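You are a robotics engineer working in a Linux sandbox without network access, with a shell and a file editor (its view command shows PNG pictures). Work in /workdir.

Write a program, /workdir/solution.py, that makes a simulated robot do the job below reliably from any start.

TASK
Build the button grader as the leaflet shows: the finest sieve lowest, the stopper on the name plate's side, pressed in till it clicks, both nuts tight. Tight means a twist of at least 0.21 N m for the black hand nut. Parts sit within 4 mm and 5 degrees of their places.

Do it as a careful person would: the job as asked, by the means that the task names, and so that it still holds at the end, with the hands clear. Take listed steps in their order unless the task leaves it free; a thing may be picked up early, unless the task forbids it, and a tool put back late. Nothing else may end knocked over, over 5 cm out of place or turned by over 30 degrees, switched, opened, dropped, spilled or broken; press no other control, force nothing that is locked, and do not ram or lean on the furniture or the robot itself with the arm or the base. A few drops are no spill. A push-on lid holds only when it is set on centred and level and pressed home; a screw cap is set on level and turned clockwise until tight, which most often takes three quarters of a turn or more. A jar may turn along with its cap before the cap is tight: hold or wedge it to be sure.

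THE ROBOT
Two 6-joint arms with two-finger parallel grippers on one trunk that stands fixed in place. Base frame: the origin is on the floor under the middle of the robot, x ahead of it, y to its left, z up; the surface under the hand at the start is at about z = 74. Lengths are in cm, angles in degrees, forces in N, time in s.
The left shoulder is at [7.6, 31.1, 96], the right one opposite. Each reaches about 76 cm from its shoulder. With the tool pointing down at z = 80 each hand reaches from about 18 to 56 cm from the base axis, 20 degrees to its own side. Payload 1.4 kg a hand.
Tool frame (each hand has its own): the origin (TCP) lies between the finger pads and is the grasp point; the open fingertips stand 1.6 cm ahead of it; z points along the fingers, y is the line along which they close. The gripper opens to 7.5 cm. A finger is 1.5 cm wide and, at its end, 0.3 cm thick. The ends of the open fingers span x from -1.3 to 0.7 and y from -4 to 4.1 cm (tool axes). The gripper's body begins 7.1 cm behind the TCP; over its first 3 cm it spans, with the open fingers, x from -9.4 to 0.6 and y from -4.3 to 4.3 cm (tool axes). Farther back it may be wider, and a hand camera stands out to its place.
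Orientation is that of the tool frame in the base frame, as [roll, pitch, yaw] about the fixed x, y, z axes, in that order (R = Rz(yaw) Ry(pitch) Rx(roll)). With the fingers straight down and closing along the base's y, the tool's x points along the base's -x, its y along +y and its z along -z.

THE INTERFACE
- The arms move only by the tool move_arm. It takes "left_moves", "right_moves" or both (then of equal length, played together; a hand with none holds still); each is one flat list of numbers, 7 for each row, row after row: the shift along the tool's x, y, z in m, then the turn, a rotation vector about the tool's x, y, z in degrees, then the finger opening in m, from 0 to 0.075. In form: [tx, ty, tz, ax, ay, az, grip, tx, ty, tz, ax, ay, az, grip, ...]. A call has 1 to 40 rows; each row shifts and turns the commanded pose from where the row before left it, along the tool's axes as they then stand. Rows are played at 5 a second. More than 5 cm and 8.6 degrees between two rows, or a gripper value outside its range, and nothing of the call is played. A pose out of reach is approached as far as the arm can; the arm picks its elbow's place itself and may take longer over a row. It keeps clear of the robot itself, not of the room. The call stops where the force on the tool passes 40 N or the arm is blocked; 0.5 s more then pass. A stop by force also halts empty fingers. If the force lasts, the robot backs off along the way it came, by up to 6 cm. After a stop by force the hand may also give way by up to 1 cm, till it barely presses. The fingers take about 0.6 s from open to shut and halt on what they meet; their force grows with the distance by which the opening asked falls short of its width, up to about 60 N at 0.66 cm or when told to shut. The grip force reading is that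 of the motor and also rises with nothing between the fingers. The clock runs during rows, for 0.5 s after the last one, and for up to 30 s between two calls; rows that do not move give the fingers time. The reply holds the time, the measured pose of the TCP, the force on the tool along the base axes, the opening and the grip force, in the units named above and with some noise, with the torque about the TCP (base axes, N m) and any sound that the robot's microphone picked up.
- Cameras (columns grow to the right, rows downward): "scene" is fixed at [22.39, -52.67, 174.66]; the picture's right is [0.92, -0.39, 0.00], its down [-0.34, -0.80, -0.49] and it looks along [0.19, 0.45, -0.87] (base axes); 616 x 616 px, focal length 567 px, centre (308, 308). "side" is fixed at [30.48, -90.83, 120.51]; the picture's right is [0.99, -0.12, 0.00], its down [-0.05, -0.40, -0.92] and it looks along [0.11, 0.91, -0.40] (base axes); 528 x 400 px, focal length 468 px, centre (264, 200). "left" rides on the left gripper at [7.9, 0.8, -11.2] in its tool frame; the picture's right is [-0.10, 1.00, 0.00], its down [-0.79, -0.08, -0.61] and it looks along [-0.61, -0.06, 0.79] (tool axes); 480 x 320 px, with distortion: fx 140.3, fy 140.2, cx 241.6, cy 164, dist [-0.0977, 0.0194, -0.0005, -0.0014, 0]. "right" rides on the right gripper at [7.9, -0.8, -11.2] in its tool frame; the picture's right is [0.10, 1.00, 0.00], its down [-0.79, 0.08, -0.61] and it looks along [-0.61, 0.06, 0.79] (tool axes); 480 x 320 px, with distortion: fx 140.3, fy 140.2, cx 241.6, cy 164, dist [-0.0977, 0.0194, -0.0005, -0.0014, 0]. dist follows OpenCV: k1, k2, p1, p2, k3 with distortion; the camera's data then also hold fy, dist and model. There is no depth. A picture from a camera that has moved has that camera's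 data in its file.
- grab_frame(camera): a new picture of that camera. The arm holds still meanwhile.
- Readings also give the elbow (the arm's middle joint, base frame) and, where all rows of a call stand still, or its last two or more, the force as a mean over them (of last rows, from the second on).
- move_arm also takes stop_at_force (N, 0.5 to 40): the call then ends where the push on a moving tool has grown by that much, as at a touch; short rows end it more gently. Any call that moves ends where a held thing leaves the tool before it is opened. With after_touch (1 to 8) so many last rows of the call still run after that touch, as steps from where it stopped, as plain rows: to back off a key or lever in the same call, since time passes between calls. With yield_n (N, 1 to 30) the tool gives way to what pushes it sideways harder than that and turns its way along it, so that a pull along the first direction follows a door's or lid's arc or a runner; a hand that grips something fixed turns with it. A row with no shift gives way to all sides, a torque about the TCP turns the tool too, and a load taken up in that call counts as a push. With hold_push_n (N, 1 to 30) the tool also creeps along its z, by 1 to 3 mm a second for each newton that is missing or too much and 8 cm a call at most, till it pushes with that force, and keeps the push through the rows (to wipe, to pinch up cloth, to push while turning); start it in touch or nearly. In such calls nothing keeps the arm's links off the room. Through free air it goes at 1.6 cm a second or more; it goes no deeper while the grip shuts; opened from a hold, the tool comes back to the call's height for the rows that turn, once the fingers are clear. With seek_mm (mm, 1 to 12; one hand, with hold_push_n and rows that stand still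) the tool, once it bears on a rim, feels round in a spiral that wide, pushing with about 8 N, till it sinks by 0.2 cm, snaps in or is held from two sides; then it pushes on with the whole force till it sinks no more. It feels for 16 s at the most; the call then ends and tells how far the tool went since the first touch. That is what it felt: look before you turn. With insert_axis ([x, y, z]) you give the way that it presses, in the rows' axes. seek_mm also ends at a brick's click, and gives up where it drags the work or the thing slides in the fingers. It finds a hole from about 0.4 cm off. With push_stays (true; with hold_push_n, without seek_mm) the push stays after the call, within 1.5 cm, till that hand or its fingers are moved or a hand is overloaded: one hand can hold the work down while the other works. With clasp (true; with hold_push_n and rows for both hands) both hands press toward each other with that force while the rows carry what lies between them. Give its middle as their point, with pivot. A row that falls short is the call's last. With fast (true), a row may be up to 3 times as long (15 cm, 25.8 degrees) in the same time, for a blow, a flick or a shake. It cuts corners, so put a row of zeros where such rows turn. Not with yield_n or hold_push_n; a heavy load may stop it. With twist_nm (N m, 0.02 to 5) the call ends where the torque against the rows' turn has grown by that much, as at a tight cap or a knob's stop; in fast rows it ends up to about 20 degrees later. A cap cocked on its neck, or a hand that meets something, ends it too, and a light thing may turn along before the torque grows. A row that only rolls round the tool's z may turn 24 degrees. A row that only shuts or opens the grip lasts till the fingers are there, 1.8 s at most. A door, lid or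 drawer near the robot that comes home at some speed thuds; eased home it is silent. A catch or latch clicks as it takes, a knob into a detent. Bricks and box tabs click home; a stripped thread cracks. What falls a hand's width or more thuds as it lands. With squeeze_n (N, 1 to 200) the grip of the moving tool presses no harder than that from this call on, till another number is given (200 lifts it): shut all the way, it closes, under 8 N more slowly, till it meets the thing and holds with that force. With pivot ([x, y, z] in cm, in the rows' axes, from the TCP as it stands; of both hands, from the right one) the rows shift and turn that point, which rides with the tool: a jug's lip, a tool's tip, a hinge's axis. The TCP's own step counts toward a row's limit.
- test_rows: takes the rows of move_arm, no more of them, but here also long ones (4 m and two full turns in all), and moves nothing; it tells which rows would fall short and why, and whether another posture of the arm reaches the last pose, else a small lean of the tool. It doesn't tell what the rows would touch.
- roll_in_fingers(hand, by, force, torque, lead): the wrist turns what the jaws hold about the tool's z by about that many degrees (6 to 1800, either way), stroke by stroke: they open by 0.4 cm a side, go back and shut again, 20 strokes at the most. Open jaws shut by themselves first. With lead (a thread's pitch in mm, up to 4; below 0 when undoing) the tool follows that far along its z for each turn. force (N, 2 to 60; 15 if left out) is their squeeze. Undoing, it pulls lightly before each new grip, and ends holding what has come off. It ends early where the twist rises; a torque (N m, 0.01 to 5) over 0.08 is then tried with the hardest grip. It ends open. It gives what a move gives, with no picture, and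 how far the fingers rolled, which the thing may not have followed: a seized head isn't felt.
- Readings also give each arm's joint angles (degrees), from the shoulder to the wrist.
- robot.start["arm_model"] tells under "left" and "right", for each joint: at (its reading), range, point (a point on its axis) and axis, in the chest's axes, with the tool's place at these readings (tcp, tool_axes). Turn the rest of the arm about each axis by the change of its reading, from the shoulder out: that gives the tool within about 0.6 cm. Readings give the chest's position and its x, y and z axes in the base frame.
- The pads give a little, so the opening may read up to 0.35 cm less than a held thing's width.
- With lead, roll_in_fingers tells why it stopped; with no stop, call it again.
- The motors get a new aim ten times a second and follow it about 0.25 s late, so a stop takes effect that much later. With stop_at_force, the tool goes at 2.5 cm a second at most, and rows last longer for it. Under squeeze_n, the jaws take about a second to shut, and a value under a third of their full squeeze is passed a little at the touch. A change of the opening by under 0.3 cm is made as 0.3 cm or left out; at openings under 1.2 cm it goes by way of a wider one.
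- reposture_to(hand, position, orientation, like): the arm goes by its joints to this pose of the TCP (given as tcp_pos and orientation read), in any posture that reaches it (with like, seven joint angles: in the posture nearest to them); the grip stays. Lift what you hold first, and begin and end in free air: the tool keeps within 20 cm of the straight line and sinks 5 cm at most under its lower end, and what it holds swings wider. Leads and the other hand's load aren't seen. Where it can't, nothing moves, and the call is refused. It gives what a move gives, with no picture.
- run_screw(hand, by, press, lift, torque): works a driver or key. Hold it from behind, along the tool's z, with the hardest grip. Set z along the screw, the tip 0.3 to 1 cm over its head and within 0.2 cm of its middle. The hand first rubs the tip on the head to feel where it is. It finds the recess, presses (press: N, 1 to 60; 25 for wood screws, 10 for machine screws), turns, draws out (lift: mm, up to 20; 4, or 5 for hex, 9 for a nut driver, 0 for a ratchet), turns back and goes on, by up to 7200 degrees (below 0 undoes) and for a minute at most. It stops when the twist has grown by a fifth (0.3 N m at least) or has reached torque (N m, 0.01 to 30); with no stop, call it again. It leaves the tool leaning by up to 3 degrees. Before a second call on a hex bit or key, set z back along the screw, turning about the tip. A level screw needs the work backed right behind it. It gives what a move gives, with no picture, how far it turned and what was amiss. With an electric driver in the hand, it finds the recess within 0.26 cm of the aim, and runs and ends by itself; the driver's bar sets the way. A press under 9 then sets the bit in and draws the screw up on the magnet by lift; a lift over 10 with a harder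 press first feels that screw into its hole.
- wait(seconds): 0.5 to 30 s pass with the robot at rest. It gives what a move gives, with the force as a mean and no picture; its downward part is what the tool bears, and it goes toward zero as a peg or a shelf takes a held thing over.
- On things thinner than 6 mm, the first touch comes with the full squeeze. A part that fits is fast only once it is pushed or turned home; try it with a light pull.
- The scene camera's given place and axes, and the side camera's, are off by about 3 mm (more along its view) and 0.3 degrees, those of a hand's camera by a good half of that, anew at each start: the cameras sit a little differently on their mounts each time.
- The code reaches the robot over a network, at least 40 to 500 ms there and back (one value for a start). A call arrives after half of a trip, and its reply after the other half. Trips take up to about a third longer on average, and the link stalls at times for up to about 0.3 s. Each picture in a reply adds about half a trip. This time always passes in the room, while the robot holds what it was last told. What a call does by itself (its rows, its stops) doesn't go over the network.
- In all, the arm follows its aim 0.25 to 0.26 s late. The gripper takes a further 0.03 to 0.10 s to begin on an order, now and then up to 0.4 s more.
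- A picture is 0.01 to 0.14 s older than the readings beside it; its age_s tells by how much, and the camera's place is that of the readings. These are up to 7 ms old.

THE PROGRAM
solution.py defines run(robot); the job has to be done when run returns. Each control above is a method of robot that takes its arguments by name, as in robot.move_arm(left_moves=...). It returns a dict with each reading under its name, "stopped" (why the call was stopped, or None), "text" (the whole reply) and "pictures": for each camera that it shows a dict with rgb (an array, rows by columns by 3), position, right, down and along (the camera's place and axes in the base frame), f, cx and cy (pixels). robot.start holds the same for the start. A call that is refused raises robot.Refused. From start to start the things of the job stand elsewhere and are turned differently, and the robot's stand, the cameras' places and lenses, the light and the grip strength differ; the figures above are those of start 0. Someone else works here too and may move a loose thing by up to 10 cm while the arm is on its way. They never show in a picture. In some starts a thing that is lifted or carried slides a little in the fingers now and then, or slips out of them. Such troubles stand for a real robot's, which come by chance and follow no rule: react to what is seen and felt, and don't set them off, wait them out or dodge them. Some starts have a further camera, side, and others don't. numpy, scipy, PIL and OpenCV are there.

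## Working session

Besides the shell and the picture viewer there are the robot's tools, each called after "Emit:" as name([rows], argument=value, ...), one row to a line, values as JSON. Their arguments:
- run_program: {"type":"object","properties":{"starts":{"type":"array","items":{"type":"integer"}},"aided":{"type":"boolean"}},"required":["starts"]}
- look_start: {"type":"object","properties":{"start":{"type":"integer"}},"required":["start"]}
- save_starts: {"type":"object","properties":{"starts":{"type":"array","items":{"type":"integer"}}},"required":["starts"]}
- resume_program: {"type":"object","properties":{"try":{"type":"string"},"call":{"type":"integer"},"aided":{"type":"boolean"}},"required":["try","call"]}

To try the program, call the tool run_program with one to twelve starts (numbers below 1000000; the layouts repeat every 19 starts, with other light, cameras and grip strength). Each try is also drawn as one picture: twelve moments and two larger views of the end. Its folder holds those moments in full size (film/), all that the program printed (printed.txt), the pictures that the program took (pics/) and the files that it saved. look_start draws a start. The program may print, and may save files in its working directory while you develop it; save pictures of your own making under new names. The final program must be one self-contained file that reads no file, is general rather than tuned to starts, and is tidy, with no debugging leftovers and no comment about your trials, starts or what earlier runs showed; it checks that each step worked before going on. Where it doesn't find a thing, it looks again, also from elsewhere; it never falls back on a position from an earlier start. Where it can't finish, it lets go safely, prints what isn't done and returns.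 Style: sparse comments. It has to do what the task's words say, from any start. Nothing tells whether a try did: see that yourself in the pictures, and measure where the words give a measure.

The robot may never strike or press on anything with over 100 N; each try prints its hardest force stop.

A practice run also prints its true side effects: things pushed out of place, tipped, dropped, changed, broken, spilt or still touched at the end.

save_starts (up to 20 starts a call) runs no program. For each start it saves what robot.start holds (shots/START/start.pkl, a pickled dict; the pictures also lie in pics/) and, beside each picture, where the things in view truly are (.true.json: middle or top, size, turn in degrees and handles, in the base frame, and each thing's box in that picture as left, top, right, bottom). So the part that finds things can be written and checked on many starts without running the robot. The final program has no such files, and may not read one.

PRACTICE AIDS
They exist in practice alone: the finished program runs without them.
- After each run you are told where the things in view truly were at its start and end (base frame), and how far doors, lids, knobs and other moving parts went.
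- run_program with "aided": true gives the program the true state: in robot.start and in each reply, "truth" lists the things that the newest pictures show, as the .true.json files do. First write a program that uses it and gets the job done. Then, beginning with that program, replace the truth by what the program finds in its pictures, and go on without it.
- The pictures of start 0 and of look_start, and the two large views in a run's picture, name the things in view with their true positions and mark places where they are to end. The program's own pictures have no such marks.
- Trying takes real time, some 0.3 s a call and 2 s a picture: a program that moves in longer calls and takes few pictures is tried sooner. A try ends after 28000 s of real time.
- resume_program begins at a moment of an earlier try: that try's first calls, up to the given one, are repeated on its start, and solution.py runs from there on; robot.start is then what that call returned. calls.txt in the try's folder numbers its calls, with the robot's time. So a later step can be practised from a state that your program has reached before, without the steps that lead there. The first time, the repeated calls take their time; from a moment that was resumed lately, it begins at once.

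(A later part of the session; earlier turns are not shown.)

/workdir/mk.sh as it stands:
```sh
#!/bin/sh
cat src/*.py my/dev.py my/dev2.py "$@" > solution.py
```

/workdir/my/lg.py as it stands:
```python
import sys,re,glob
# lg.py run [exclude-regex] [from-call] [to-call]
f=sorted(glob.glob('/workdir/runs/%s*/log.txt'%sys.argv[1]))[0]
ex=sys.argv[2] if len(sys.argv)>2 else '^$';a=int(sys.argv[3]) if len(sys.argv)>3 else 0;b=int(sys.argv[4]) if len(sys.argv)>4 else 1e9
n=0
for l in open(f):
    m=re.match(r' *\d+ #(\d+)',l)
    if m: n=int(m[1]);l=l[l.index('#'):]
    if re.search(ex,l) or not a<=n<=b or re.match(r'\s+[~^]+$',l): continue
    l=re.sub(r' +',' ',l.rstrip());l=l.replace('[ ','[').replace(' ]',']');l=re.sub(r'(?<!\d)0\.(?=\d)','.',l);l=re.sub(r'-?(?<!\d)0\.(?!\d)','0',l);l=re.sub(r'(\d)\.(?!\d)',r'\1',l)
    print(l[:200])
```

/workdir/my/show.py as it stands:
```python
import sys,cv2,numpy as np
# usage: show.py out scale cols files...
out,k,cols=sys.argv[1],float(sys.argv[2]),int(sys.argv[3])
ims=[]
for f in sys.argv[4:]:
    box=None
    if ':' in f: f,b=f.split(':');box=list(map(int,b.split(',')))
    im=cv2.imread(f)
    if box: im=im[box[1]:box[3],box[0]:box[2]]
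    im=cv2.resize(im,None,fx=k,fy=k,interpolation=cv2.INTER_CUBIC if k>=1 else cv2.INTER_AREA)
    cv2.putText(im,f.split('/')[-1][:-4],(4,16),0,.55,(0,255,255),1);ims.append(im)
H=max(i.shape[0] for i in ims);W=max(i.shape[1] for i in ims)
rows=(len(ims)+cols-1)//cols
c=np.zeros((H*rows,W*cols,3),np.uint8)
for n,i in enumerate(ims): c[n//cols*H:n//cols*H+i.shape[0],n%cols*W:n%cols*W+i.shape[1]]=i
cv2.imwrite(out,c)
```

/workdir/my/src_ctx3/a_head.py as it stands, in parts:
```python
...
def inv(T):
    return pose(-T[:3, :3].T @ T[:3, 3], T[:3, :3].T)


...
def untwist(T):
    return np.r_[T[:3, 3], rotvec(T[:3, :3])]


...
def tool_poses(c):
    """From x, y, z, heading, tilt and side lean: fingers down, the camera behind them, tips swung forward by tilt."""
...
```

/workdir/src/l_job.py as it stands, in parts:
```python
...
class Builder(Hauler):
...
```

Emit:
run_program(starts=[0,1,2,3,4,5,6,8,9,10,11,12], aided=true)

```text
start 0: the program ran to its end; ended at 1623 s after 618 calls; force stops 0; side effects: none; picture: runs/030_start0/film.png
truly, at the start (base frame, cm): grader base middle [49.3, 14.6, 86.4], turned -84.0 degrees; white catch pan middle [64.0, 55.2, 75.5], turned 103.0 degrees; red sieve middle [60.8, -7.1, 75.5], turned 95.0 degrees; yellow sieve middle [45.7, 37.6, 75.5], turned -83.0 degrees; green sieve middle [72.7, -22.5, 75.5], turned 113.0 degrees; blue sieve middle [47.2, 53.6, 75.5], turned -122.0 degrees; black sieve middle [44.1, -6.2, 75.5], turned -91.0 degrees; wooden lid middle [60.6, 34.4, 75.5], turned -94.0 degrees; cross bar middle [29.7, 25.6, 74.6], turned 91.0 degrees; rubber buffer middle [38.4, -40.3, 74.5], turned -65.0 degrees; rubber buffer middle [30.8, -2.6, 74.5], turned 49.0 degrees; orange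 stopper middle [33.0, -22.9, 75.1], turned -157.0 degrees; black hand nut middle [33.2, -12.1, 74.8], turned -123.0 degrees; black hand nut middle [48.9, -21.3, 74.8], turned -140.0 degrees
truly, at the end (base frame, cm): grader base middle [43.6, 1.7, 86.4], turned -91.0 degrees; white catch pan middle [43.7, 1.7, 78.8], turned -1.0 degrees; red sieve middle [43.7, 1.8, 81.3], turned 179.0 degrees; yellow sieve middle [43.7, 1.9, 83.8], turned 179.0 degrees; green sieve middle [43.8, 1.9, 86.3], turned 179.0 degrees; blue sieve middle [43.7, 1.9, 88.8], turned 89.0 degrees; black sieve middle [43.6, 1.8, 91.3], turned -91.0 degrees; wooden lid middle [43.6, 1.8, 93.8], turned -91.0 degrees; cross bar middle [43.5, 1.6, 96.1], turned 89.0 degrees; rubber buffer middle [43.4, -7.6, 97.2], turned 35.0 degrees; rubber buffer middle [43.8, 10.9, 97.2], turned 27.0 degrees; orange stopper middle [40.6, 1.8, 93.9], turned -177.0 degrees; black hand nut middle [43.8, 10.9, 98.5], turned -140.0 degrees; black hand nut middle [43.5, -7.5, 98.5], turned -99.0 degrees
DONE

start 1: the program ran to its end; ended at 1562 s after 773 calls; force stops 0; side effects: none; picture: runs/030_start1/film.png
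truly, at the start (base frame, cm): grader base middle [45.1, 9.4, 86.4], turned 177.0 degrees; white catch pan middle [54.7, 48.4, 75.5], turned -120.0 degrees; red sieve middle [50.5, -8.3, 75.5], turned 109.0 degrees; yellow sieve middle [31.0, 32.3, 75.5], turned 70.0 degrees; green sieve middle [36.2, -28.8, 75.5], turned 170.0 degrees; blue sieve middle [35.6, 56.3, 75.5], turned 83.0 degrees; black sieve middle [27.1, -13.8, 75.5], turned 165.0 degrees; wooden lid middle [49.1, 26.3, 75.5], turned -66.0 degrees; cross bar middle [23.2, 7.0, 74.6], turned 112.0 degrees; rubber buffer middle [32.0, -39.1, 74.5], turned 179.0 degrees; rubber buffer middle [49.9, -23.9, 74.5], turned 158.0 degrees; orange stopper middle [37.6, -7.7, 75.1], turned 22.0 degrees; black hand nut middle [20.9, -26.5, 74.8], turned 179.0 degrees; black hand nut middle [22.1, -32.1, 74.8], turned 153.0 degrees
truly, at the end (base frame, cm): grader base middle [34.9, 3.0, 86.4], turned -155.0 degrees; white catch pan middle [34.9, 3.0, 78.8], turned -155.0 degrees; red sieve middle [35.0, 3.1, 81.3], turned -155.0 degrees; yellow sieve middle [35.0, 3.2, 83.8], turned 115.0 degrees; green sieve middle [34.9, 3.1, 86.3], turned -155.0 degrees; blue sieve middle [34.9, 3.1, 88.8], turned 25.0 degrees; black sieve middle [34.8, 3.1, 91.3], turned -65.0 degrees; wooden lid middle [34.9, 3.2, 93.8], turned -155.0 degrees; cross bar middle [34.7, 3.0, 96.1], turned 25.0 degrees; rubber buffer middle [43.1, 6.8, 97.2], turned -84.0 degrees; orange stopper middle [33.6, 5.9, 93.9], turned 16.0 degrees; black hand nut middle [20.9, -26.5, 74.8], turned 179.0 degrees; black hand nut middle [26.5, -0.9, 98.5], turned -126.0 degrees
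Setback: the bar does not sit in its place
Setback: the bar does not sit in its place
Setback: the bar does not sit in its place
Setback: the bar does not sit in its place
Setback: the nut is not where it was
Setback: the nut was not gripped
Setback: the nut is not where it was
Setback: the nut was not gripped
Setback: the nut was not gripped
Setback: the nut is not where it was
^^^^^^^^^^^^^^^
  File "solution.py", line 1268, in lose
    raise Trouble(f"the {thing.kind} {why}")
<run_path>.Trouble: the nut is not where it was

start 2: the program ran to its end; ended at 622 s after 269 calls; force stops 0; side effects: none; picture: runs/030_start2/film.png
truly, at the start (base frame, cm): grader base middle [43.4, 12.6, 86.4], turned -172.0 degrees; white catch pan middle [47.8, 63.7, 75.5], turned -179.0 degrees; red sieve middle [47.4, -4.4, 75.5], turned -98.0 degrees; yellow sieve middle [34.2, 33.6, 75.5], turned 0.0 degrees; green sieve middle [41.1, -29.1, 75.5], turned -178.0 degrees; blue sieve middle [30.8, 53.0, 75.5], turned 104.0 degrees; black sieve middle [28.5, -5.4, 75.5], turned -74.0 degrees; wooden lid middle [49.7, 38.9, 75.5], turned 78.0 degrees; cross bar middle [26.7, 15.5, 74.6], turned -86.0 degrees; rubber buffer middle [61.7, -10.5, 74.5], turned -121.0 degrees; rubber buffer middle [39.6, -18.0, 74.5], turned -171.0 degrees; orange stopper middle [18.1, -2.2, 75.1], turned 82.0 degrees; black hand nut middle [21.1, 15.4, 74.8], turned -172.0 degrees; black hand nut middle [24.0, -17.8, 74.8], turned 116.0 degrees
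truly, at the end (base frame, cm): grader base middle [39.1, 7.9, 86.4], turned -155.0 degrees; white catch pan middle [39.1, 7.9, 78.8], turned -155.0 degrees; red sieve middle [39.2, 8.0, 81.3], turned -65.0 degrees; yellow sieve middle [39.2, 8.1, 83.8], turned 25.0 degrees; green sieve middle [39.1, 8.0, 86.3], turned -155.0 degrees; blue sieve middle [39.0, 8.0, 88.8], turned 115.0 degrees; black sieve middle [39.0, 7.9, 91.3], turned 25.0 degrees; wooden lid middle [39.1, 8.0, 93.8], turned -156.0 degrees; cross bar middle [53.7, -8.4, 74.6], turned -138.0 degrees; rubber buffer middle [61.7, -10.5, 74.5], turned -121.0 degrees; rubber buffer middle [39.6, -18.0, 74.5], turned -171.0 degrees; orange stopper middle [18.1, -2.2, 75.1], turned 82.0 degrees; black hand nut middle [21.1, 15.4, 74.8], turned -172.0 degrees; black hand nut middle [24.0, -17.8, 74.8], turned 116.0 degrees; leaflet middle [73.5, 16.3, 87.3], turned -87.0 degrees
Setback: no hand reaches the stopper
Setback: no hand reaches the stopper
Setback: no hand reaches the stopper
Setback: no hand reaches the stopper
Setback: no hand reaches the stopper
ind, seat)
  File "solution.py", line 1344, in fetch
    raise Trouble(f"no hand reaches the {kind}")
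<run_path>.Trouble: no hand reaches the stopper

start 3: the program ran to its end; ended at 1464 s after 763 calls; force stops 0; side effects: gr bar is still touched; picture: runs/030_start3/film.png
truly, at the start (base frame, cm): grader base middle [45.7, 6.4, 86.4], turned -90.0 degrees; white catch pan middle [59.8, 42.5, 75.5], turned -62.0 degrees; red sieve middle [59.4, -15.9, 75.5], turned 171.0 degrees; yellow sieve middle [34.6, 30.9, 75.5], turned -76.0 degrees; green sieve middle [56.6, -39.0, 75.5], turned -39.0 degrees; blue sieve middle [34.0, 47.2, 75.5], turned 167.0 degrees; black sieve middle [37.3, -16.2, 75.5], turned -11.0 degrees; wooden lid middle [59.8, 26.1, 75.5], turned -84.0 degrees; cross bar middle [30.2, 10.8, 74.6], turned -63.0 degrees; rubber buffer middle [40.6, -27.4, 74.5], turned -148.0 degrees; rubber buffer middle [32.6, -33.6, 74.5], turned 17.0 degrees; orange stopper middle [39.9, -47.0, 75.1], turned -104.0 degrees; black hand nut middle [27.3, -29.6, 74.8], turned -136.0 degrees; black hand nut middle [35.1, -28.1, 74.8], turned 30.0 degrees
truly, at the end (base frame, cm): grader base middle [41.1, 5.7, 86.4], turned -114.0 degrees; white catch pan middle [41.2, 5.7, 78.8], turned 156.0 degrees; red sieve middle [41.1, 5.7, 81.3], turned 156.0 degrees; yellow sieve middle [41.1, 5.7, 83.8], turned 156.0 degrees; green sieve middle [41.0, 5.7, 86.3], turned 66.0 degrees; blue sieve middle [41.0, 5.7, 88.8], turned 66.0 degrees; black sieve middle [41.1, 5.6, 91.3], turned -24.0 degrees; wooden lid middle [41.1, 5.6, 93.8], turned -114.0 degrees; cross bar middle [39.8, 3.0, 100.0], turned -114.0 degrees; rubber buffer middle [40.6, -27.4, 74.5], turned -148.0 degrees; rubber buffer middle [32.6, -33.6, 74.5],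 turned 17.0 degrees; orange stopper middle [38.4, 6.8, 93.9], turned -19.0 degrees; black hand nut middle [27.3, -29.6, 74.8], turned -136.0 degrees; black hand nut middle [35.1, -28.1, 74.8], turned 30.0 degrees; leaflet middle [79.5, -4.0, 87.3], turned -85.0 degrees
Setback: the bar would not go in
Setback: the bar would not go in
Setback: the bar would not go in
Setback: the bar would not go in
Setback: the bar would not go in
,*a,**k)
  File "solution.py", line 1444, in enter
    raise Trouble(f"the {thing.kind} would not go in")
<run_path>.Trouble: the bar would not go in

start 4: the program ran to its end; ended at 1854 s after 910 calls; force stops 0; side effects: none; picture: runs/030_start4/film.png
truly, at the start (base frame, cm): grader base middle [58.4, -0.9, 86.4], turned -100.0 degrees; white catch pan middle [68.5, 40.5, 75.5], turned -123.0 degrees; red sieve middle [66.3, -22.6, 75.5], turned 92.0 degrees; yellow sieve middle [44.1, 23.2, 75.5], turned -88.0 degrees; green sieve middle [64.8, -45.3, 75.5], turned 11.0 degrees; blue sieve middle [43.2, 38.4, 75.5], turned -107.0 degrees; black sieve middle [47.0, -21.0, 75.5], turned -90.0 degrees; wooden lid middle [63.7, 21.3, 75.5], turned -155.0 degrees; cross bar middle [40.3, 1.8, 74.6], turned -67.0 degrees; rubber buffer middle [39.7, -29.9, 74.5], turned 104.0 degrees; rubber buffer middle [45.3, -12.0, 74.5], turned 99.0 degrees; orange stopper middle [42.2, -41.5, 75.1], turned -173.0 degrees; black hand nut middle [45.5, -32.0, 74.8], turned -115.0 degrees; black hand nut middle [35.0, -13.4, 74.8], turned -110.0 degrees
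truly, at the end (base frame, cm): grader base middle [44.3, -0.6, 86.4], turned -75.0 degrees; white catch pan middle [44.4, -0.6, 78.8], turned -165.0 degrees; red sieve middle [44.4, -0.5, 81.3], turned -165.0 degrees; yellow sieve middle [44.4, -0.4, 83.8], turned -75.0 degrees; green sieve middle [44.4, -0.4, 86.3], turned 106.0 degrees; blue sieve middle [44.3, -0.5, 88.8], turned -74.0 degrees; black sieve middle [44.3, -0.5, 91.3], turned -74.0 degrees; wooden lid middle [44.3, -0.4, 93.8], turned -74.0 degrees; cross bar middle [44.3, -0.7, 96.1], turned -75.0 degrees; rubber buffer middle [42.0, 8.2, 97.2], turned -178.0 degrees; rubber buffer middle [46.7, -9.5, 97.2], turned 156.0 degrees; orange stopper middle [41.4, -1.3, 93.9], turned -137.0 degrees; black hand nut middle [41.9, 8.3, 98.5], turned -12.0 degrees; black hand nut middle [46.7, -9.5, 98.5], turned -90.0 degrees
Setback: a move was stopped: stopped in row 5 (right hand): the held thing left the tool; the commanded pose is now the measured one
Setback: a move was stopped: stopped in row 4 (right hand): the held thing left the tool; the commanded pose is now the measured one
Setback: the nut would not go in
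DONE

start 5: the program ran to its end; ended at 98 s after 36 calls; force stops 0; side effects: none; picture: runs/030_start5/film.png
truly, at the start (base frame, cm): grader base middle [53.3, 16.7, 86.4], turned -91.0 degrees; white catch pan middle [76.0, 49.1, 75.5], turned -130.0 degrees; red sieve middle [62.6, -5.5, 75.5], turned -106.0 degrees; yellow sieve middle [39.1, 39.1, 75.5], turned -96.0 degrees; green sieve middle [47.2, -30.4, 75.5], turned -161.0 degrees; blue sieve middle [38.5, 56.5, 75.5], turned 172.0 degrees; black sieve middle [36.1, -12.6, 75.5], turned -1.0 degrees; wooden lid middle [60.1, 39.3, 75.5], turned -85.0 degrees; cross bar middle [35.5, 18.2, 74.6], turned -81.0 degrees; rubber buffer middle [30.8, -23.2, 74.5], turned -87.0 degrees; rubber buffer middle [38.4, -0.6, 74.5], turned -131.0 degrees; orange stopper middle [50.7, -1.0, 75.1], turned -151.0 degrees; black hand nut middle [72.9, -25.2, 74.8], turned 9.0 degrees; black hand nut middle [51.5, -15.6, 74.8], turned -37.0 degrees
truly, at the end (base frame, cm): grader base middle [53.3, 16.7, 86.4], turned -91.0 degrees; white catch pan middle [76.0, 49.1, 75.5], turned -130.0 degrees; red sieve middle [62.6, -5.5, 75.5], turned -106.0 degrees; yellow sieve middle [39.1, 39.1, 75.5], turned -96.0 degrees; green sieve middle [47.2, -30.4, 75.5], turned -161.0 degrees; blue sieve middle [38.5, 56.5, 75.5], turned 172.0 degrees; black sieve middle [36.1, -12.6, 75.5], turned -1.0 degrees; wooden lid middle [60.1, 39.3, 75.5], turned -85.0 degrees; cross bar middle [35.5, 18.2, 74.6], turned -81.0 degrees; rubber buffer middle [30.8, -23.2, 74.5], turned -87.0 degrees; rubber buffer middle [38.4, -0.6, 74.5], turned -131.0 degrees; orange stopper middle [50.7, -1.0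, 75.1], turned -151.0 degrees; black hand nut middle [72.9, -25.2, 74.8], turned 9.0 degrees; black hand nut middle [51.5, -15.6, 74.8], turned -37.0 degrees
Setback: no hand reaches the white
Setback: no hand reaches the white
Setback: no hand reaches the white
Setback: no hand reaches the white
Setback: no hand reaches the white
(kind, seat)
  File "solution.py", line 1344, in fetch
    raise Trouble(f"no hand reaches the {kind}")
<run_path>.Trouble: no hand reaches the white

start 6: the program ran to its end; ended at 218 s after 92 calls; force stops 0; side effects: gr s12 is still touched; picture: runs/030_start6/film.png
truly, at the start (base frame, cm): grader base middle [60.4, 9.6, 86.4], turned 39.0 degrees; white catch pan middle [57.1, 53.2, 75.5], turned 156.0 degrees; red sieve middle [64.6, -16.1, 75.5], turned -109.0 degrees; yellow sieve middle [42.1, 33.9, 75.5], turned -82.0 degrees; green sieve middle [53.9, -37.1, 75.5], turned 13.0 degrees; blue sieve middle [40.3, 51.3, 75.5], turned -67.0 degrees; black sieve middle [46.8, -10.7, 75.5], turned -88.0 degrees; wooden lid middle [68.7, 36.5, 75.5], turned -161.0 degrees; cross bar middle [44.3, 11.4, 74.6], turned -90.0 degrees; rubber buffer middle [48.3, -22.4, 74.5], turned 13.0 degrees; rubber buffer middle [41.7, -41.8, 74.5], turned 48.0 degrees; orange stopper middle [36.8, 7.8, 75.1], turned -19.0 degrees; black hand nut middle [38.7, -30.5, 74.8], turned -170.0 degrees; black hand nut middle [37.8, -21.7, 74.8], turned 4.0 degrees
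truly, at the end (base frame, cm): grader base middle [60.4, 9.6, 86.4], turned 39.0 degrees; white catch pan middle [60.3, 9.7, 78.8], turned 130.0 degrees; red sieve middle [55.7, -20.2, 81.2], turned -105.0 degrees; yellow sieve middle [42.1, 33.9, 75.5], turned -82.0 degrees; green sieve middle [53.9, -37.1, 75.5], turned 13.0 degrees; blue sieve middle [40.3, 51.3, 75.5], turned -67.0 degrees; black sieve middle [46.8, -10.7, 75.5], turned -88.0 degrees; wooden lid middle [68.7, 36.5, 75.5], turned -161.0 degrees; cross bar middle [44.3, 11.4, 74.6], turned -90.0 degrees; rubber buffer middle [48.3, -22.4, 74.5], turned 13.0 degrees; rubber buffer middle [41.7, -41.8, 74.5], turned 48.0 degrees; orange stopper middle [36.8, 7.8, 75.1], turned -19.0 degrees; black hand nut middle [38.7, -30.5, 74.8], turned -170.0 degrees; black hand nut middle [37.8, -21.7, 74.8], turned 4.0 degrees; leaflet middle [87.7, -3.4, 87.3], turned -84.0 degrees; black button box middle [93.0, -34.0, 76.5], turned -87.0 degrees
Setback: no clear way for the right hand
Setback: no clear way for the right hand
Setback: no clear way for the right hand
Setback: no clear way for the right hand
Setback: no clear way for the right hand
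"solution.py", line 1030, in path
    raise Trouble(f"no clear way for the {self.arm.name} hand")
<run_path>.Trouble: no clear way for the right hand

start 8: the program ran to its end; ended at 985 s after 470 calls; force stops 0; side effects: none; picture: runs/030_start8/film.png
truly, at the start (base frame, cm): grader base middle [39.1, 19.6, 86.4], turned -95.0 degrees; white catch pan middle [53.8, 61.2, 75.5], turned -126.0 degrees; red sieve middle [50.0, -2.2, 75.5], turned -116.0 degrees; yellow sieve middle [30.0, 41.3, 75.5], turned -70.0 degrees; green sieve middle [34.5, -30.9, 75.5], turned 25.0 degrees; blue sieve middle [35.0, 70.5, 75.5], turned -81.0 degrees; black sieve middle [30.6, -3.8, 75.5], turned -45.0 degrees; wooden lid middle [47.3, 39.8, 75.5], turned -92.0 degrees; cross bar middle [51.7, 20.5, 74.6], turned 99.0 degrees; rubber buffer middle [19.3, -0.1, 74.5], turned -107.0 degrees; rubber buffer middle [23.5, -29.5, 74.5], turned 131.0 degrees; orange stopper middle [23.4, -19.8, 75.1], turned -101.0 degrees; black hand nut middle [50.2, -14.8, 74.8], turned 136.0 degrees; black hand nut middle [45.9, -21.4, 74.8], turned -126.0 degrees; leaflet middle [71.5, 14.6, 87.3], turned -92.0 degrees
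truly, at the end (base frame, cm): grader base middle [36.4, 13.1, 86.4], turned -104.0 degrees; white catch pan middle [36.5, 13.1, 78.8], turned 76.0 degrees; red sieve middle [36.6, 13.1, 81.3], turned -104.0 degrees; yellow sieve middle [36.7, 13.2, 83.8], turned 166.0 degrees; green sieve middle [36.6, 13.1, 86.3], turned 166.0 degrees; blue sieve middle [36.7, 13.0, 88.8], turned 76.0 degrees; black sieve middle [36.7, 13.0, 91.3], turned -104.0 degrees; wooden lid middle [36.8, 13.1, 93.8], turned -104.0 degrees; cross bar middle [36.6, 13.2, 96.1], turned 76.0 degrees; rubber buffer middle [19.3, -0.1, 74.5], turned -107.0 degrees; rubber buffer middle [34.2, 4.1, 97.2], turned 108.0 degrees; orange stopper middle [33.9, 13.8, 93.9], turned -35.0 degrees; black hand nut middle [50.2, -14.8, 74.8], turned 136.0 degrees; black hand nut middle [45.9, -21.4, 74.8], turned -126.0 degrees
Setback: the buffer is not where it was
Setback: the buffer is not where it was
Setback: the buffer is not where it was
Setback: the buffer is not where it was
Setback: the buffer is not where it was
^^^^^^^^^^^^
  File "solution.py", line 1268, in lose
    raise Trouble(f"the {thing.kind} {why}")
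<run_path>.Trouble: the buffer is not where it was

start 9: the program ran to its end; ended at 1078 s after 536 calls; force stops 0; side effects: none; picture: runs/030_start9/film.png
truly, at the start (base frame, cm): grader base middle [44.2, 13.7, 86.4], turned -83.0 degrees; white catch pan middle [60.6, 53.7, 75.5], turned -43.0 degrees; red sieve middle [47.1, -7.4, 75.5], turned -89.0 degrees; yellow sieve middle [31.9, 34.6, 75.5], turned -105.0 degrees; green sieve middle [55.6, -24.9, 75.5], turned -144.0 degrees; blue sieve middle [28.1, 54.1, 75.5], turned -54.0 degrees; black sieve middle [33.0, -6.8, 75.5], turned -85.0 degrees; wooden lid middle [48.9, 35.6, 75.5], turned -100.0 degrees; cross bar middle [25.4, 17.3, 74.6], turned 136.0 degrees; rubber buffer middle [32.7, 6.0, 74.5], turned 12.0 degrees; rubber buffer middle [20.9, -15.0, 74.5], turned -85.0 degrees; orange stopper middle [21.8, 1.4, 75.1], turned 156.0 degrees; black hand nut middle [56.2, -2.8, 74.8], turned -99.0 degrees; black hand nut middle [42.8, -36.1, 74.8], turned 149.0 degrees
truly, at the end (base frame, cm): grader base middle [42.3, 3.1, 86.4], turned -116.0 degrees; white catch pan middle [42.3, 3.1, 78.8], turned 154.0 degrees; red sieve middle [42.4, 3.2, 81.3], turned 154.0 degrees; yellow sieve middle [42.4, 3.2, 83.8], turned 154.0 degrees; green sieve middle [42.4, 3.2, 86.3], turned -116.0 degrees; blue sieve middle [42.4, 3.1, 88.8], turned 154.0 degrees; black sieve middle [42.3, 3.1, 91.3], turned -116.0 degrees; wooden lid middle [42.3, 3.1, 93.8], turned -117.0 degrees; cross bar middle [42.3, 3.2, 96.1], turned 64.0 degrees; rubber buffer middle [38.3, -5.2, 97.2], turned -67.0 degrees; rubber buffer middle [20.9, -15.0, 74.5], turned -85.0 degrees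; orange stopper middle [39.6, 4.5, 93.9], turned 169.0 degrees; black hand nut middle [56.2, -2.8, 74.8], turned -99.0 degrees; black hand nut middle [42.8, -36.1, 74.8], turned 149.0 degrees
Setback: the buffer is not where it was
Setback: the buffer is not where it was
Setback: the buffer was not gripped
Setback: the buffer was not gripped
Setback: the buffer is not where it was
^^^^^^^^^^^^
  File "solution.py", line 1268, in lose
    raise Trouble(f"the {thing.kind} {why}")
<run_path>.Trouble: the buffer is not where it was

start 10: the program ran to its end; ended at 2028 s after 752 calls; force stops 0; side effects: none; picture: runs/030_start10/film.png
truly, at the start (base frame, cm): grader base middle [59.9, 7.9, 86.4], turned -95.0 degrees; white catch pan middle [66.6, 46.5, 75.5], turned 137.0 degrees; red sieve middle [58.9, -13.9, 75.5], turned 165.0 degrees; yellow sieve middle [38.6, 31.5, 75.5], turned 84.0 degrees; green sieve middle [57.5, -31.5, 75.5], turned -78.0 degrees; blue sieve middle [43.7, 47.8, 75.5], turned -77.0 degrees; black sieve middle [36.6, -15.0, 75.5], turned -114.0 degrees; wooden lid middle [60.4, 28.9, 75.5], turned 12.0 degrees; cross bar middle [34.0, 10.7, 74.6], turned -118.0 degrees; rubber buffer middle [41.6, -46.7, 74.5], turned 77.0 degrees; rubber buffer middle [30.9, -39.7, 74.5], turned -143.0 degrees; orange stopper middle [46.7, 9.5, 75.1], turned -133.0 degrees; black hand nut middle [46.4, -42.4, 74.8], turned -90.0 degrees; black hand nut middle [36.5, -27.0, 74.8], turned -95.0 degrees
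truly, at the end (base frame, cm): grader base middle [42.1, 1.6, 86.4], turned -112.0 degrees; white catch pan middle [42.1, 1.6, 78.8], turned -22.0 degrees; red sieve middle [42.2, 1.6, 81.3], turned 158.0 degrees; yellow sieve middle [42.3, 1.6, 83.8], turned -22.0 degrees; green sieve middle [42.2, 1.7, 86.3], turned -112.0 degrees; blue sieve middle [42.2, 1.7, 88.8], turned -112.0 degrees; black sieve middle [42.2, 1.7, 91.3], turned -112.0 degrees; wooden lid middle [42.2, 1.6, 93.8], turned -112.0 degrees; cross bar middle [42.1, 1.7, 96.1], turned -112.0 degrees; rubber buffer middle [38.6, -6.9, 97.2], turned 155.0 degrees; rubber buffer middle [45.6, 10.0, 97.2], turned -116.0 degrees; orange stopper middle [39.4, 2.7, 93.9], turned -145.0 degrees; black hand nut middle [45.6, 10.1, 98.5], turned -28.0 degrees; black hand nut middle [38.6, -6.9, 98.5], turned -42.0 degrees
Setback: the green is not where it was
DONE

start 11: the program ran to its end; ended at 1700 s after 779 calls; force stops 0; side effects: none; picture: runs/030_start11/film.png
truly, at the start (base frame, cm): grader base middle [53.5, 10.1, 86.4], turned 179.0 degrees; white catch pan middle [63.5, 48.3, 75.5], turned -68.0 degrees; red sieve middle [63.7, -6.2, 75.5], turned 73.0 degrees; yellow sieve middle [34.2, 28.5, 75.5], turned -95.0 degrees; green sieve middle [53.1, -28.2, 75.5], turned -90.0 degrees; blue sieve middle [46.6, 48.5, 75.5], turned -103.0 degrees; black sieve middle [39.0, -13.0, 75.5], turned 11.0 degrees; wooden lid middle [61.9, 27.0, 75.5], turned -94.0 degrees; cross bar middle [36.6, 9.2, 74.6], turned 85.0 degrees; rubber buffer middle [42.6, -24.2, 74.5], turned -83.0 degrees; rubber buffer middle [61.0, -42.5, 74.5], turned 83.0 degrees; orange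 stopper middle [43.1, -35.4, 75.1], turned -125.0 degrees; black hand nut middle [28.2, -1.6, 74.8], turned 113.0 degrees; black hand nut middle [52.7, -2.2, 74.8], turned 53.0 degrees
truly, at the end (base frame, cm): grader base middle [42.2, 4.8, 86.4], turned -113.0 degrees; white catch pan middle [42.2, 4.9, 78.8], turned -23.0 degrees; red sieve middle [42.2, 5.0, 81.3], turned 157.0 degrees; yellow sieve middle [42.2, 5.0, 83.8], turned -23.0 degrees; green sieve middle [42.1, 5.1, 86.3], turned -23.0 degrees; blue sieve middle [42.0, 5.1, 88.8], turned -23.0 degrees; black sieve middle [42.0, 5.0, 91.3], turned 67.0 degrees; wooden lid middle [41.9, 5.1, 93.8], turned -113.0 degrees; cross bar middle [42.1, 4.9, 96.1], turned 67.0 degrees; rubber buffer middle [38.5, -3.6, 97.2], turned -17.0 degrees; rubber buffer middle [45.7, 13.4, 97.2], turned 160.0 degrees; orange stopper middle [39.1, 6.2, 93.9], turned -58.0 degrees; black hand nut middle [45.8, 13.3, 98.5], turned 52.0 degrees; black hand nut middle [38.6, -3.6, 98.5], turned 64.0 degrees
DONE

start 12: the program ran to its end; ended at 715 s after 364 calls; force stops 0; side effects: gr base is still touched; picture: runs/030_start12/film.png
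truly, at the start (base frame, cm): grader base middle [48.7, 6.1, 86.4], turned -83.0 degrees; white catch pan middle [55.7, 46.4, 75.5], turned 11.0 degrees; red sieve middle [60.6, -18.3, 75.5], turned 0.0 degrees; yellow sieve middle [37.3, 26.0, 75.5], turned -90.0 degrees; green sieve middle [60.7, -33.7, 75.5], turned -139.0 degrees; blue sieve middle [37.0, 43.0, 75.5], turned 70.0 degrees; black sieve middle [40.3, -19.1, 75.5], turned -102.0 degrees; wooden lid middle [57.0, 27.7, 75.5], turned -78.0 degrees; cross bar middle [31.0, 0.4, 74.6], turned -99.0 degrees; rubber buffer middle [33.8, -35.7, 74.5], turned -12.0 degrees; rubber buffer middle [52.3, -46.4, 74.5], turned -98.0 degrees; orange stopper middle [65.1, 2.8, 75.1], turned -9.0 degrees; black hand nut middle [34.1, -31.0, 74.8], turned 110.0 degrees; black hand nut middle [46.1, -38.0, 74.8], turned 54.0 degrees
truly, at the end (base frame, cm): grader base middle [44.3, 5.6, 86.4], turned -107.0 degrees; white catch pan middle [44.4, 5.7, 78.8], turned -106.0 degrees; red sieve middle [44.3, 5.7, 81.3], turned 74.0 degrees; yellow sieve middle [44.3, 5.7, 83.8], turned 164.0 degrees; green sieve middle [44.2, 5.7, 86.3], turned -106.0 degrees; blue sieve middle [44.1, 5.7, 88.8], turned -16.0 degrees; black sieve middle [44.2, 5.7, 91.3], turned -106.0 degrees; wooden lid middle [44.2, 5.7, 93.8], turned -106.0 degrees; cross bar middle [31.0, 0.4, 74.6], turned -99.0 degrees; rubber buffer middle [33.8, -35.7, 74.5], turned -12.0 degrees; rubber buffer middle [52.3, -46.4, 74.5], turned -98.0 degrees; orange stopper middle [65.1, 2.8, 75.1], turned -9.0 degrees; black hand nut middle [34.1, -31.0, 74.8], turned 110.0 degrees; black hand nut middle [46.1, -38.0, 74.8], turned 54.0 degrees;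 leaflet middle [83.8, -0.4, 87.3], turned -85.0 degrees
Setback: the stopper was not gripped
Setback: the stopper was not gripped
Setback: the stopper was not gripped
Setback: the stopper was not gripped
Setback: the stopper was not gripped
^^^^^^^^^^^^^^^
  File "solution.py", line 1268, in lose
    raise Trouble(f"the {thing.kind} {why}")
<run_path>.Trouble: the stopper was not gripped
```

```bash
cd /workdir; for k in 0 4 10 11; do tail -1 runs/030_start$k/log.txt; done; echo; python3 my/lg.py 030_start8 'reach|File|\^|  turn|width|STATE' 395 440 | cut -c1-150 | tail -22; python3 my/lg.py 030_start9 'reach|File|\^|  turn|STATE' 460 540 | cut -c1-150 | tail -32
```

```text
1650 #618 DONE
2004 #910 DONE
1953 #752 DONE
1846 #779 DONE

#407 pick buffer [23.4 -30.1 0] right 3.8 20
#409 sight buffer [42 36] rel [44.54 -2.21 -.01 -.13 .16 24.46] TRUE [44.46 -2.21 -.01] -125.0 0
#411 sight buffer [43 37] rel [44.54 -2.23 -.01 -.13 .16 24.46] TRUE [44.46 -2.21 -.01] -125.0 0
#415 sight buffer [28 21] rel [44.44 -2.18 -.01 -.14 .15 24.46] TRUE [44.43 -2.11 .09] -124.0 1
#417 sight buffer [29 24] rel [44.39 -2.11 4.11 .04 -.53 24.41] TRUE [44.43 -2.11 4.2] -124.0 1 hand [-.18 -.01 -.02 -.33 -.73 -.3]
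#417 enter
#420 sight buffer [38 28] rel [8.99 .09 26.03 .26 -.03 .11] TRUE [9.12 .21 26.09] -148.0 0 hand [-.19 -.02 -.04 -.42 -.89 -.3]
#426 sight buffer [28 18] rel [9.13 .05 25.15 -.28 -1.62 2.16] TRUE [9.24 .14 25.29] -146.0 1 hand [-.2 -.02 -.05 -.52 -.89 -.3]
#428 sight buffer [28 18] rel [8.97 .07 24.56 -.77 -2.04 1.84] TRUE [9.12 .21 24.69] -146.0 2 hand [-.21 -.03 -.06 -.61 -.85 -.3]
#428 wiggle
#430 sight buffer [30 23] rel [9.13 -.05 23.92 -.39 .15 -.06] TRUE [9.26 .04 23.99] -148.0 1 hand [-.21 -.03 -.06 -.73 -.75 -.3]
#430 entered
#432 sight buffer [24 13] rel [9.13 -.05 22.64 -.45 .19 .04] TRUE [9.26 .04 22.79] -148.0 0 hand [-.2 -.03 -.06 -.77 -.76 -.3]
#432 let_go
#435 sight buffer [35 16] rel [9.15 -.08 22.63 -.41 .18 .04] TRUE [9.26 .04 22.69] -148.0 0
#435 == buffer
#435 detour buffer 5.7
#435 pick buffer [19.4 -.7 0] left .9 0
#438 sight buffer [38 0] rel [16.99 -13.41 .02 .08 .12 154.47] TRUE [16.94 -13.4 -.01] -3.0 0
#438 TROUBLE the buffer is not where it was
#438 recover
#438 == buffer
#494 sight buffer [30 29] rel [25.69 -11.21 -.01 -.09 -.04 -133.62] TRUE [25.65 -11.3 -.01] 31.0 0
#501 width .0
#501 TROUBLE the buffer was not gripped
#501 recover
#503 == buffer
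#506 search []
#506 detour buffer 5.0
#506 pick buffer [20.8 -15 0] right .4 0
#508 sight buffer [32 31] rel [25.71 -11.21 0 -.09 -.04 -133.62] TRUE [25.65 -11.3 -.01] 31.0 0
#515 sight buffer [39 37] rel [25.72 -11.22 0 -.1 -.03 -133.62] TRUE [25.65 -11.3 -.01] 31.0 0
#522 width .0
#522 TROUBLE the buffer was not gripped
#522 recover
#524 == buffer
#527 search []
#527 detour buffer 4.8
#527 pick buffer [20.8 -15 0] right .5 0
#529 sight buffer [38 36] rel [25.73 -11.27 0 -.1 -.02 -133.62] TRUE [25.65 -11.3 -.01] 31.0 0
#536 sight buffer [37 0] rel [25.74 -11.27 0 -.1 -.02 -133.62] TRUE [25.65 -11.3 -.01] 31.0 0
#536 TROUBLE the buffer is not where it was
#536 Traceback (most recent call last):
 m.build();say('DONE');print('DONE')
 self.step()
 r=f(s,*a,**k)
 self.install(kind, seat)
 arm = self.fetch(kind, seat)
 self.pick(thing, first)
 r=f(s,*a,**k)
 self.lose(thing, "is not where it was")
 raise Trouble(f"the {thing.kind} {why}")
<run_path>.Trouble: the buffer is not where it was
```

```bash
cd /workdir && python3 my/lg.py 030_start9 'File|\^|  turn|STATE' 490 516 | cut -c1-170; python3 my/show.py /tmp/a.png 0.5 3 runs/030_start8/o0438_left.jpg runs/030_start9/o0515_right.jpg runs/030_start9/o0536_right.jpg runs/030_start9/film/*11*.* runs/030_start8/film/*11*.* 2>&1 | tail -1; ls runs/030_start9/film
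```

```text
#493 reach 6 err [2.32 -8.13 8.07] lead [.4 .83 -4.08 -1.53 1.65 .29] [.71 .74 .59 .65 .47 .61]
#494 sight buffer [30 29] rel [25.69 -11.21 -.01 -.09 -.04 -133.62] TRUE [25.65 -11.3 -.01] 31.0 0
#500 reach 6 err [3.18 -5.89 6.87] lead [3.26 3.8 -6.41 -4.72 2.01 3.15] [.71 .91 .85 .65 .33 .61]
#501 width .0
#501 TROUBLE the buffer was not gripped
#501 recover
#503 == buffer
#506 search []
#506 detour buffer 5.0
#506 pick buffer [20.8 -15 0] right .4 0
#508 sight buffer [32 31] rel [25.71 -11.21 0 -.09 -.04 -133.62] TRUE [25.65 -11.3 -.01] 31.0 0
#514 reach 6 err [3.44 -3.04 5.11] lead [7.76 8.35 -8.37 -10.41 1.47 7.29] [.71 1.1 .35 .65 .32 .61]
#515 sight buffer [39 37] rel [25.72 -11.22 0 -.1 -.03 -133.62] TRUE [25.65 -11.3 -.01] 31.0 0
00_0s.png
01_116s.png
02_204s.png
03_382s.png
04_471s.png
05_534s.png
06_596s.png
07_713s.png
08_804s.png
09_942s.png
10_978s.png
11_1078s.png
```

View /tmp/a.png

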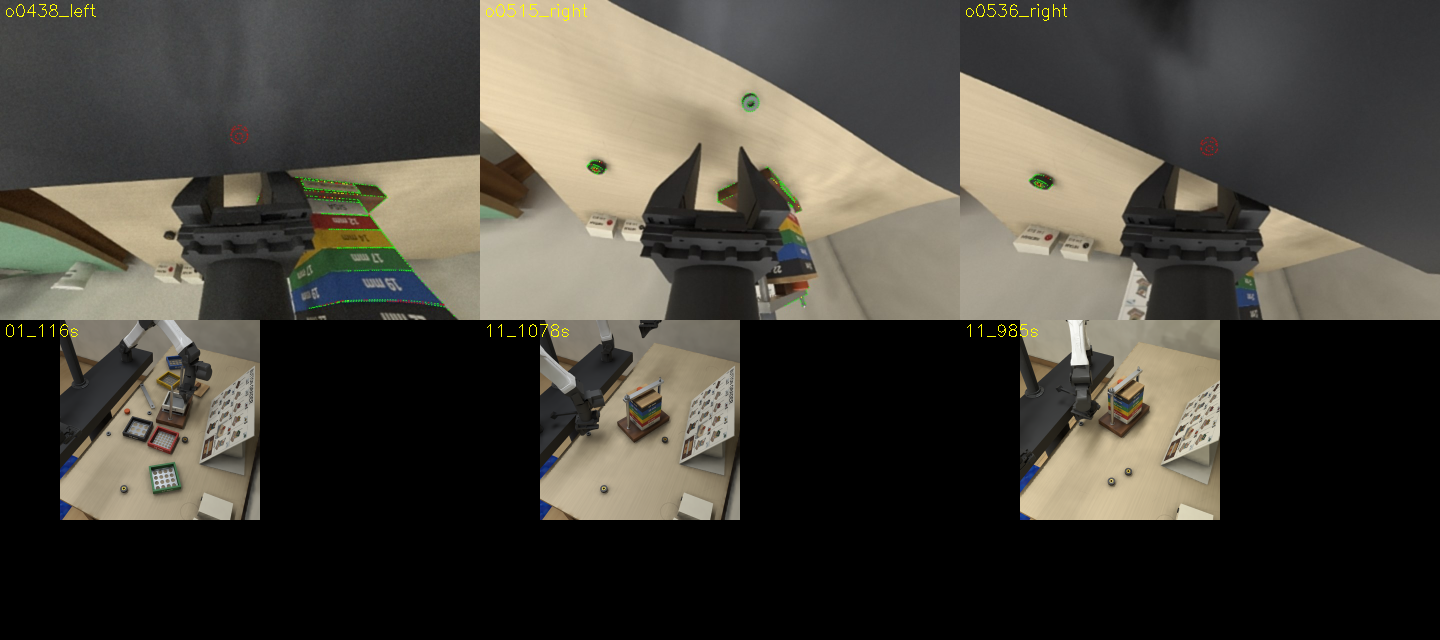

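```bash
cd /workdir && cat > my/r3.py <<'E'
def run(robot):
    m=Builder(robot);arm=m.arms['right'];out=[]
    def probe(places):
        T=arm.command;rows=[]
        for c in places:
            G=tool_poses(c);s=untwist(inv(T)@G);rows+=[*s[:3]/100,*s[3:],.04];T=G
        try: return robot.test_rows(right_moves=rows)
        except robot.Refused as e: return {'text':'REF '+str(e)}
    for x,y,h,t in itertools.product((18,20,22,24,26,28),(-2,-25),(0,45,90,130),(-30,-15,0,20)):
        zs=np.arange(92,75.4,-.5)
        r=probe([(26,y,97,h/2,0,0),(x,y,95,h,t,0)]+[(x,y,z,h,t,0) for z in zs])
        out.append((x,y,h,t,r['text']))
    pickle.dump(out,open('probe.pkl','wb'))
    for o in out[2:30:9]: print(o)
E
./mk.sh my/r3.py
```

```text
(no output)
```

Emit:
run_program(starts=[2], aided=true)

```text
start 2: the program ran to its end; ended at 85 s after 192 calls; force stops 0; side effects: none; picture: runs/031_start2/film.png
truly, at the start (base frame, cm): grader base middle [43.4, 12.6, 86.4], turned -172.0 degrees; white catch pan middle [47.8, 63.7, 75.5], turned -179.0 degrees; red sieve middle [47.4, -4.4, 75.5], turned -98.0 degrees; yellow sieve middle [34.2, 33.6, 75.5], turned 0.0 degrees; green sieve middle [41.1, -29.1, 75.5], turned -178.0 degrees; blue sieve middle [30.8, 53.0, 75.5], turned 104.0 degrees; black sieve middle [28.5, -5.4, 75.5], turned -74.0 degrees; wooden lid middle [49.7, 38.9, 75.5], turned 78.0 degrees; cross bar middle [26.7, 15.5, 74.6], turned -86.0 degrees; rubber buffer middle [61.7, -10.5, 74.5], turned -121.0 degrees; rubber buffer middle [39.6, -18.0, 74.5], turned -171.0 degrees; orange stopper middle [18.1, -2.2, 75.1], turned 82.0 degrees; black hand nut middle [21.1, 15.4, 74.8], turned -172.0 degrees; black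 hand nut middle [24.0, -17.8, 74.8], turned 116.0 degrees
truly, at the end (base frame, cm): grader base middle [43.4, 12.6, 86.4], turned -172.0 degrees; white catch pan middle [47.8, 63.7, 75.5], turned -179.0 degrees; red sieve middle [47.4, -4.4, 75.5], turned -98.0 degrees; yellow sieve middle [34.2, 33.6, 75.5], turned 0.0 degrees; green sieve middle [41.1, -29.1, 75.5], turned -178.0 degrees; blue sieve middle [30.8, 53.0, 75.5], turned 104.0 degrees; black sieve middle [28.5, -5.4, 75.5], turned -74.0 degrees; wooden lid middle [49.7, 38.9, 75.5], turned 78.0 degrees; cross bar middle [26.7, 15.5, 74.6], turned -86.0 degrees; rubber buffer middle [61.7, -10.5, 74.5], turned -121.0 degrees; rubber buffer middle [39.6, -18.0, 74.5], turned -171.0 degrees; orange stopper middle [18.1, -2.2, 75.1], turned 82.0 degrees; black hand nut middle [21.1, 15.4, 74.8], turned -172.0 degrees; black hand nut middle [24.0, -17.8, 74.8], turned 116.0 degrees
(18, -2, 0, 0, 'every row is in reach')
(18, -2, 90, 20, "right hand would fall short: row 13, 14, 15, 16, 17, 18, 19, 20, 21, 22, 23, 24, 25, 26, 27, 28, 29, 30, 31, 32, 33, 34, 35, 36 (row 13: the arm would meet the robot's body; short by 0.7 cm and 0.0 degrees; no clear posture reaches the last pose from here)")
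(18, -25, 45, -30, "right hand would fall short: row 13, 14, 15, 16, 17, 18, 19, 20, 21, 22, 23, 24, 25, 26, 27, 28, 29, 30, 31, 32, 33, 34, 35, 36 (row 13: the arm would meet the robot's body; short by 0.7 cm and 0.0 degrees; no clear posture reaches the last pose from here; it does with the tool turned by [-1.0, 14.0, -5.0] degrees about the base axes)")
(18, -25, 130, -15, "right hand would fall short: row 3, 4, 5, 6, 7, 8, 9, 10, 11, 12, 13, 14, 15, 16, 17, 18, 19, 20, 21, 22, 23, 24, 25, 26, 27, 28, 29, 30, 31, 32, 33, 34, 35, 36 (row 3: the arm would meet the robot's body; short by 1.5 cm and 0.0 degrees; no clear posture reaches the last pose from here)")
```

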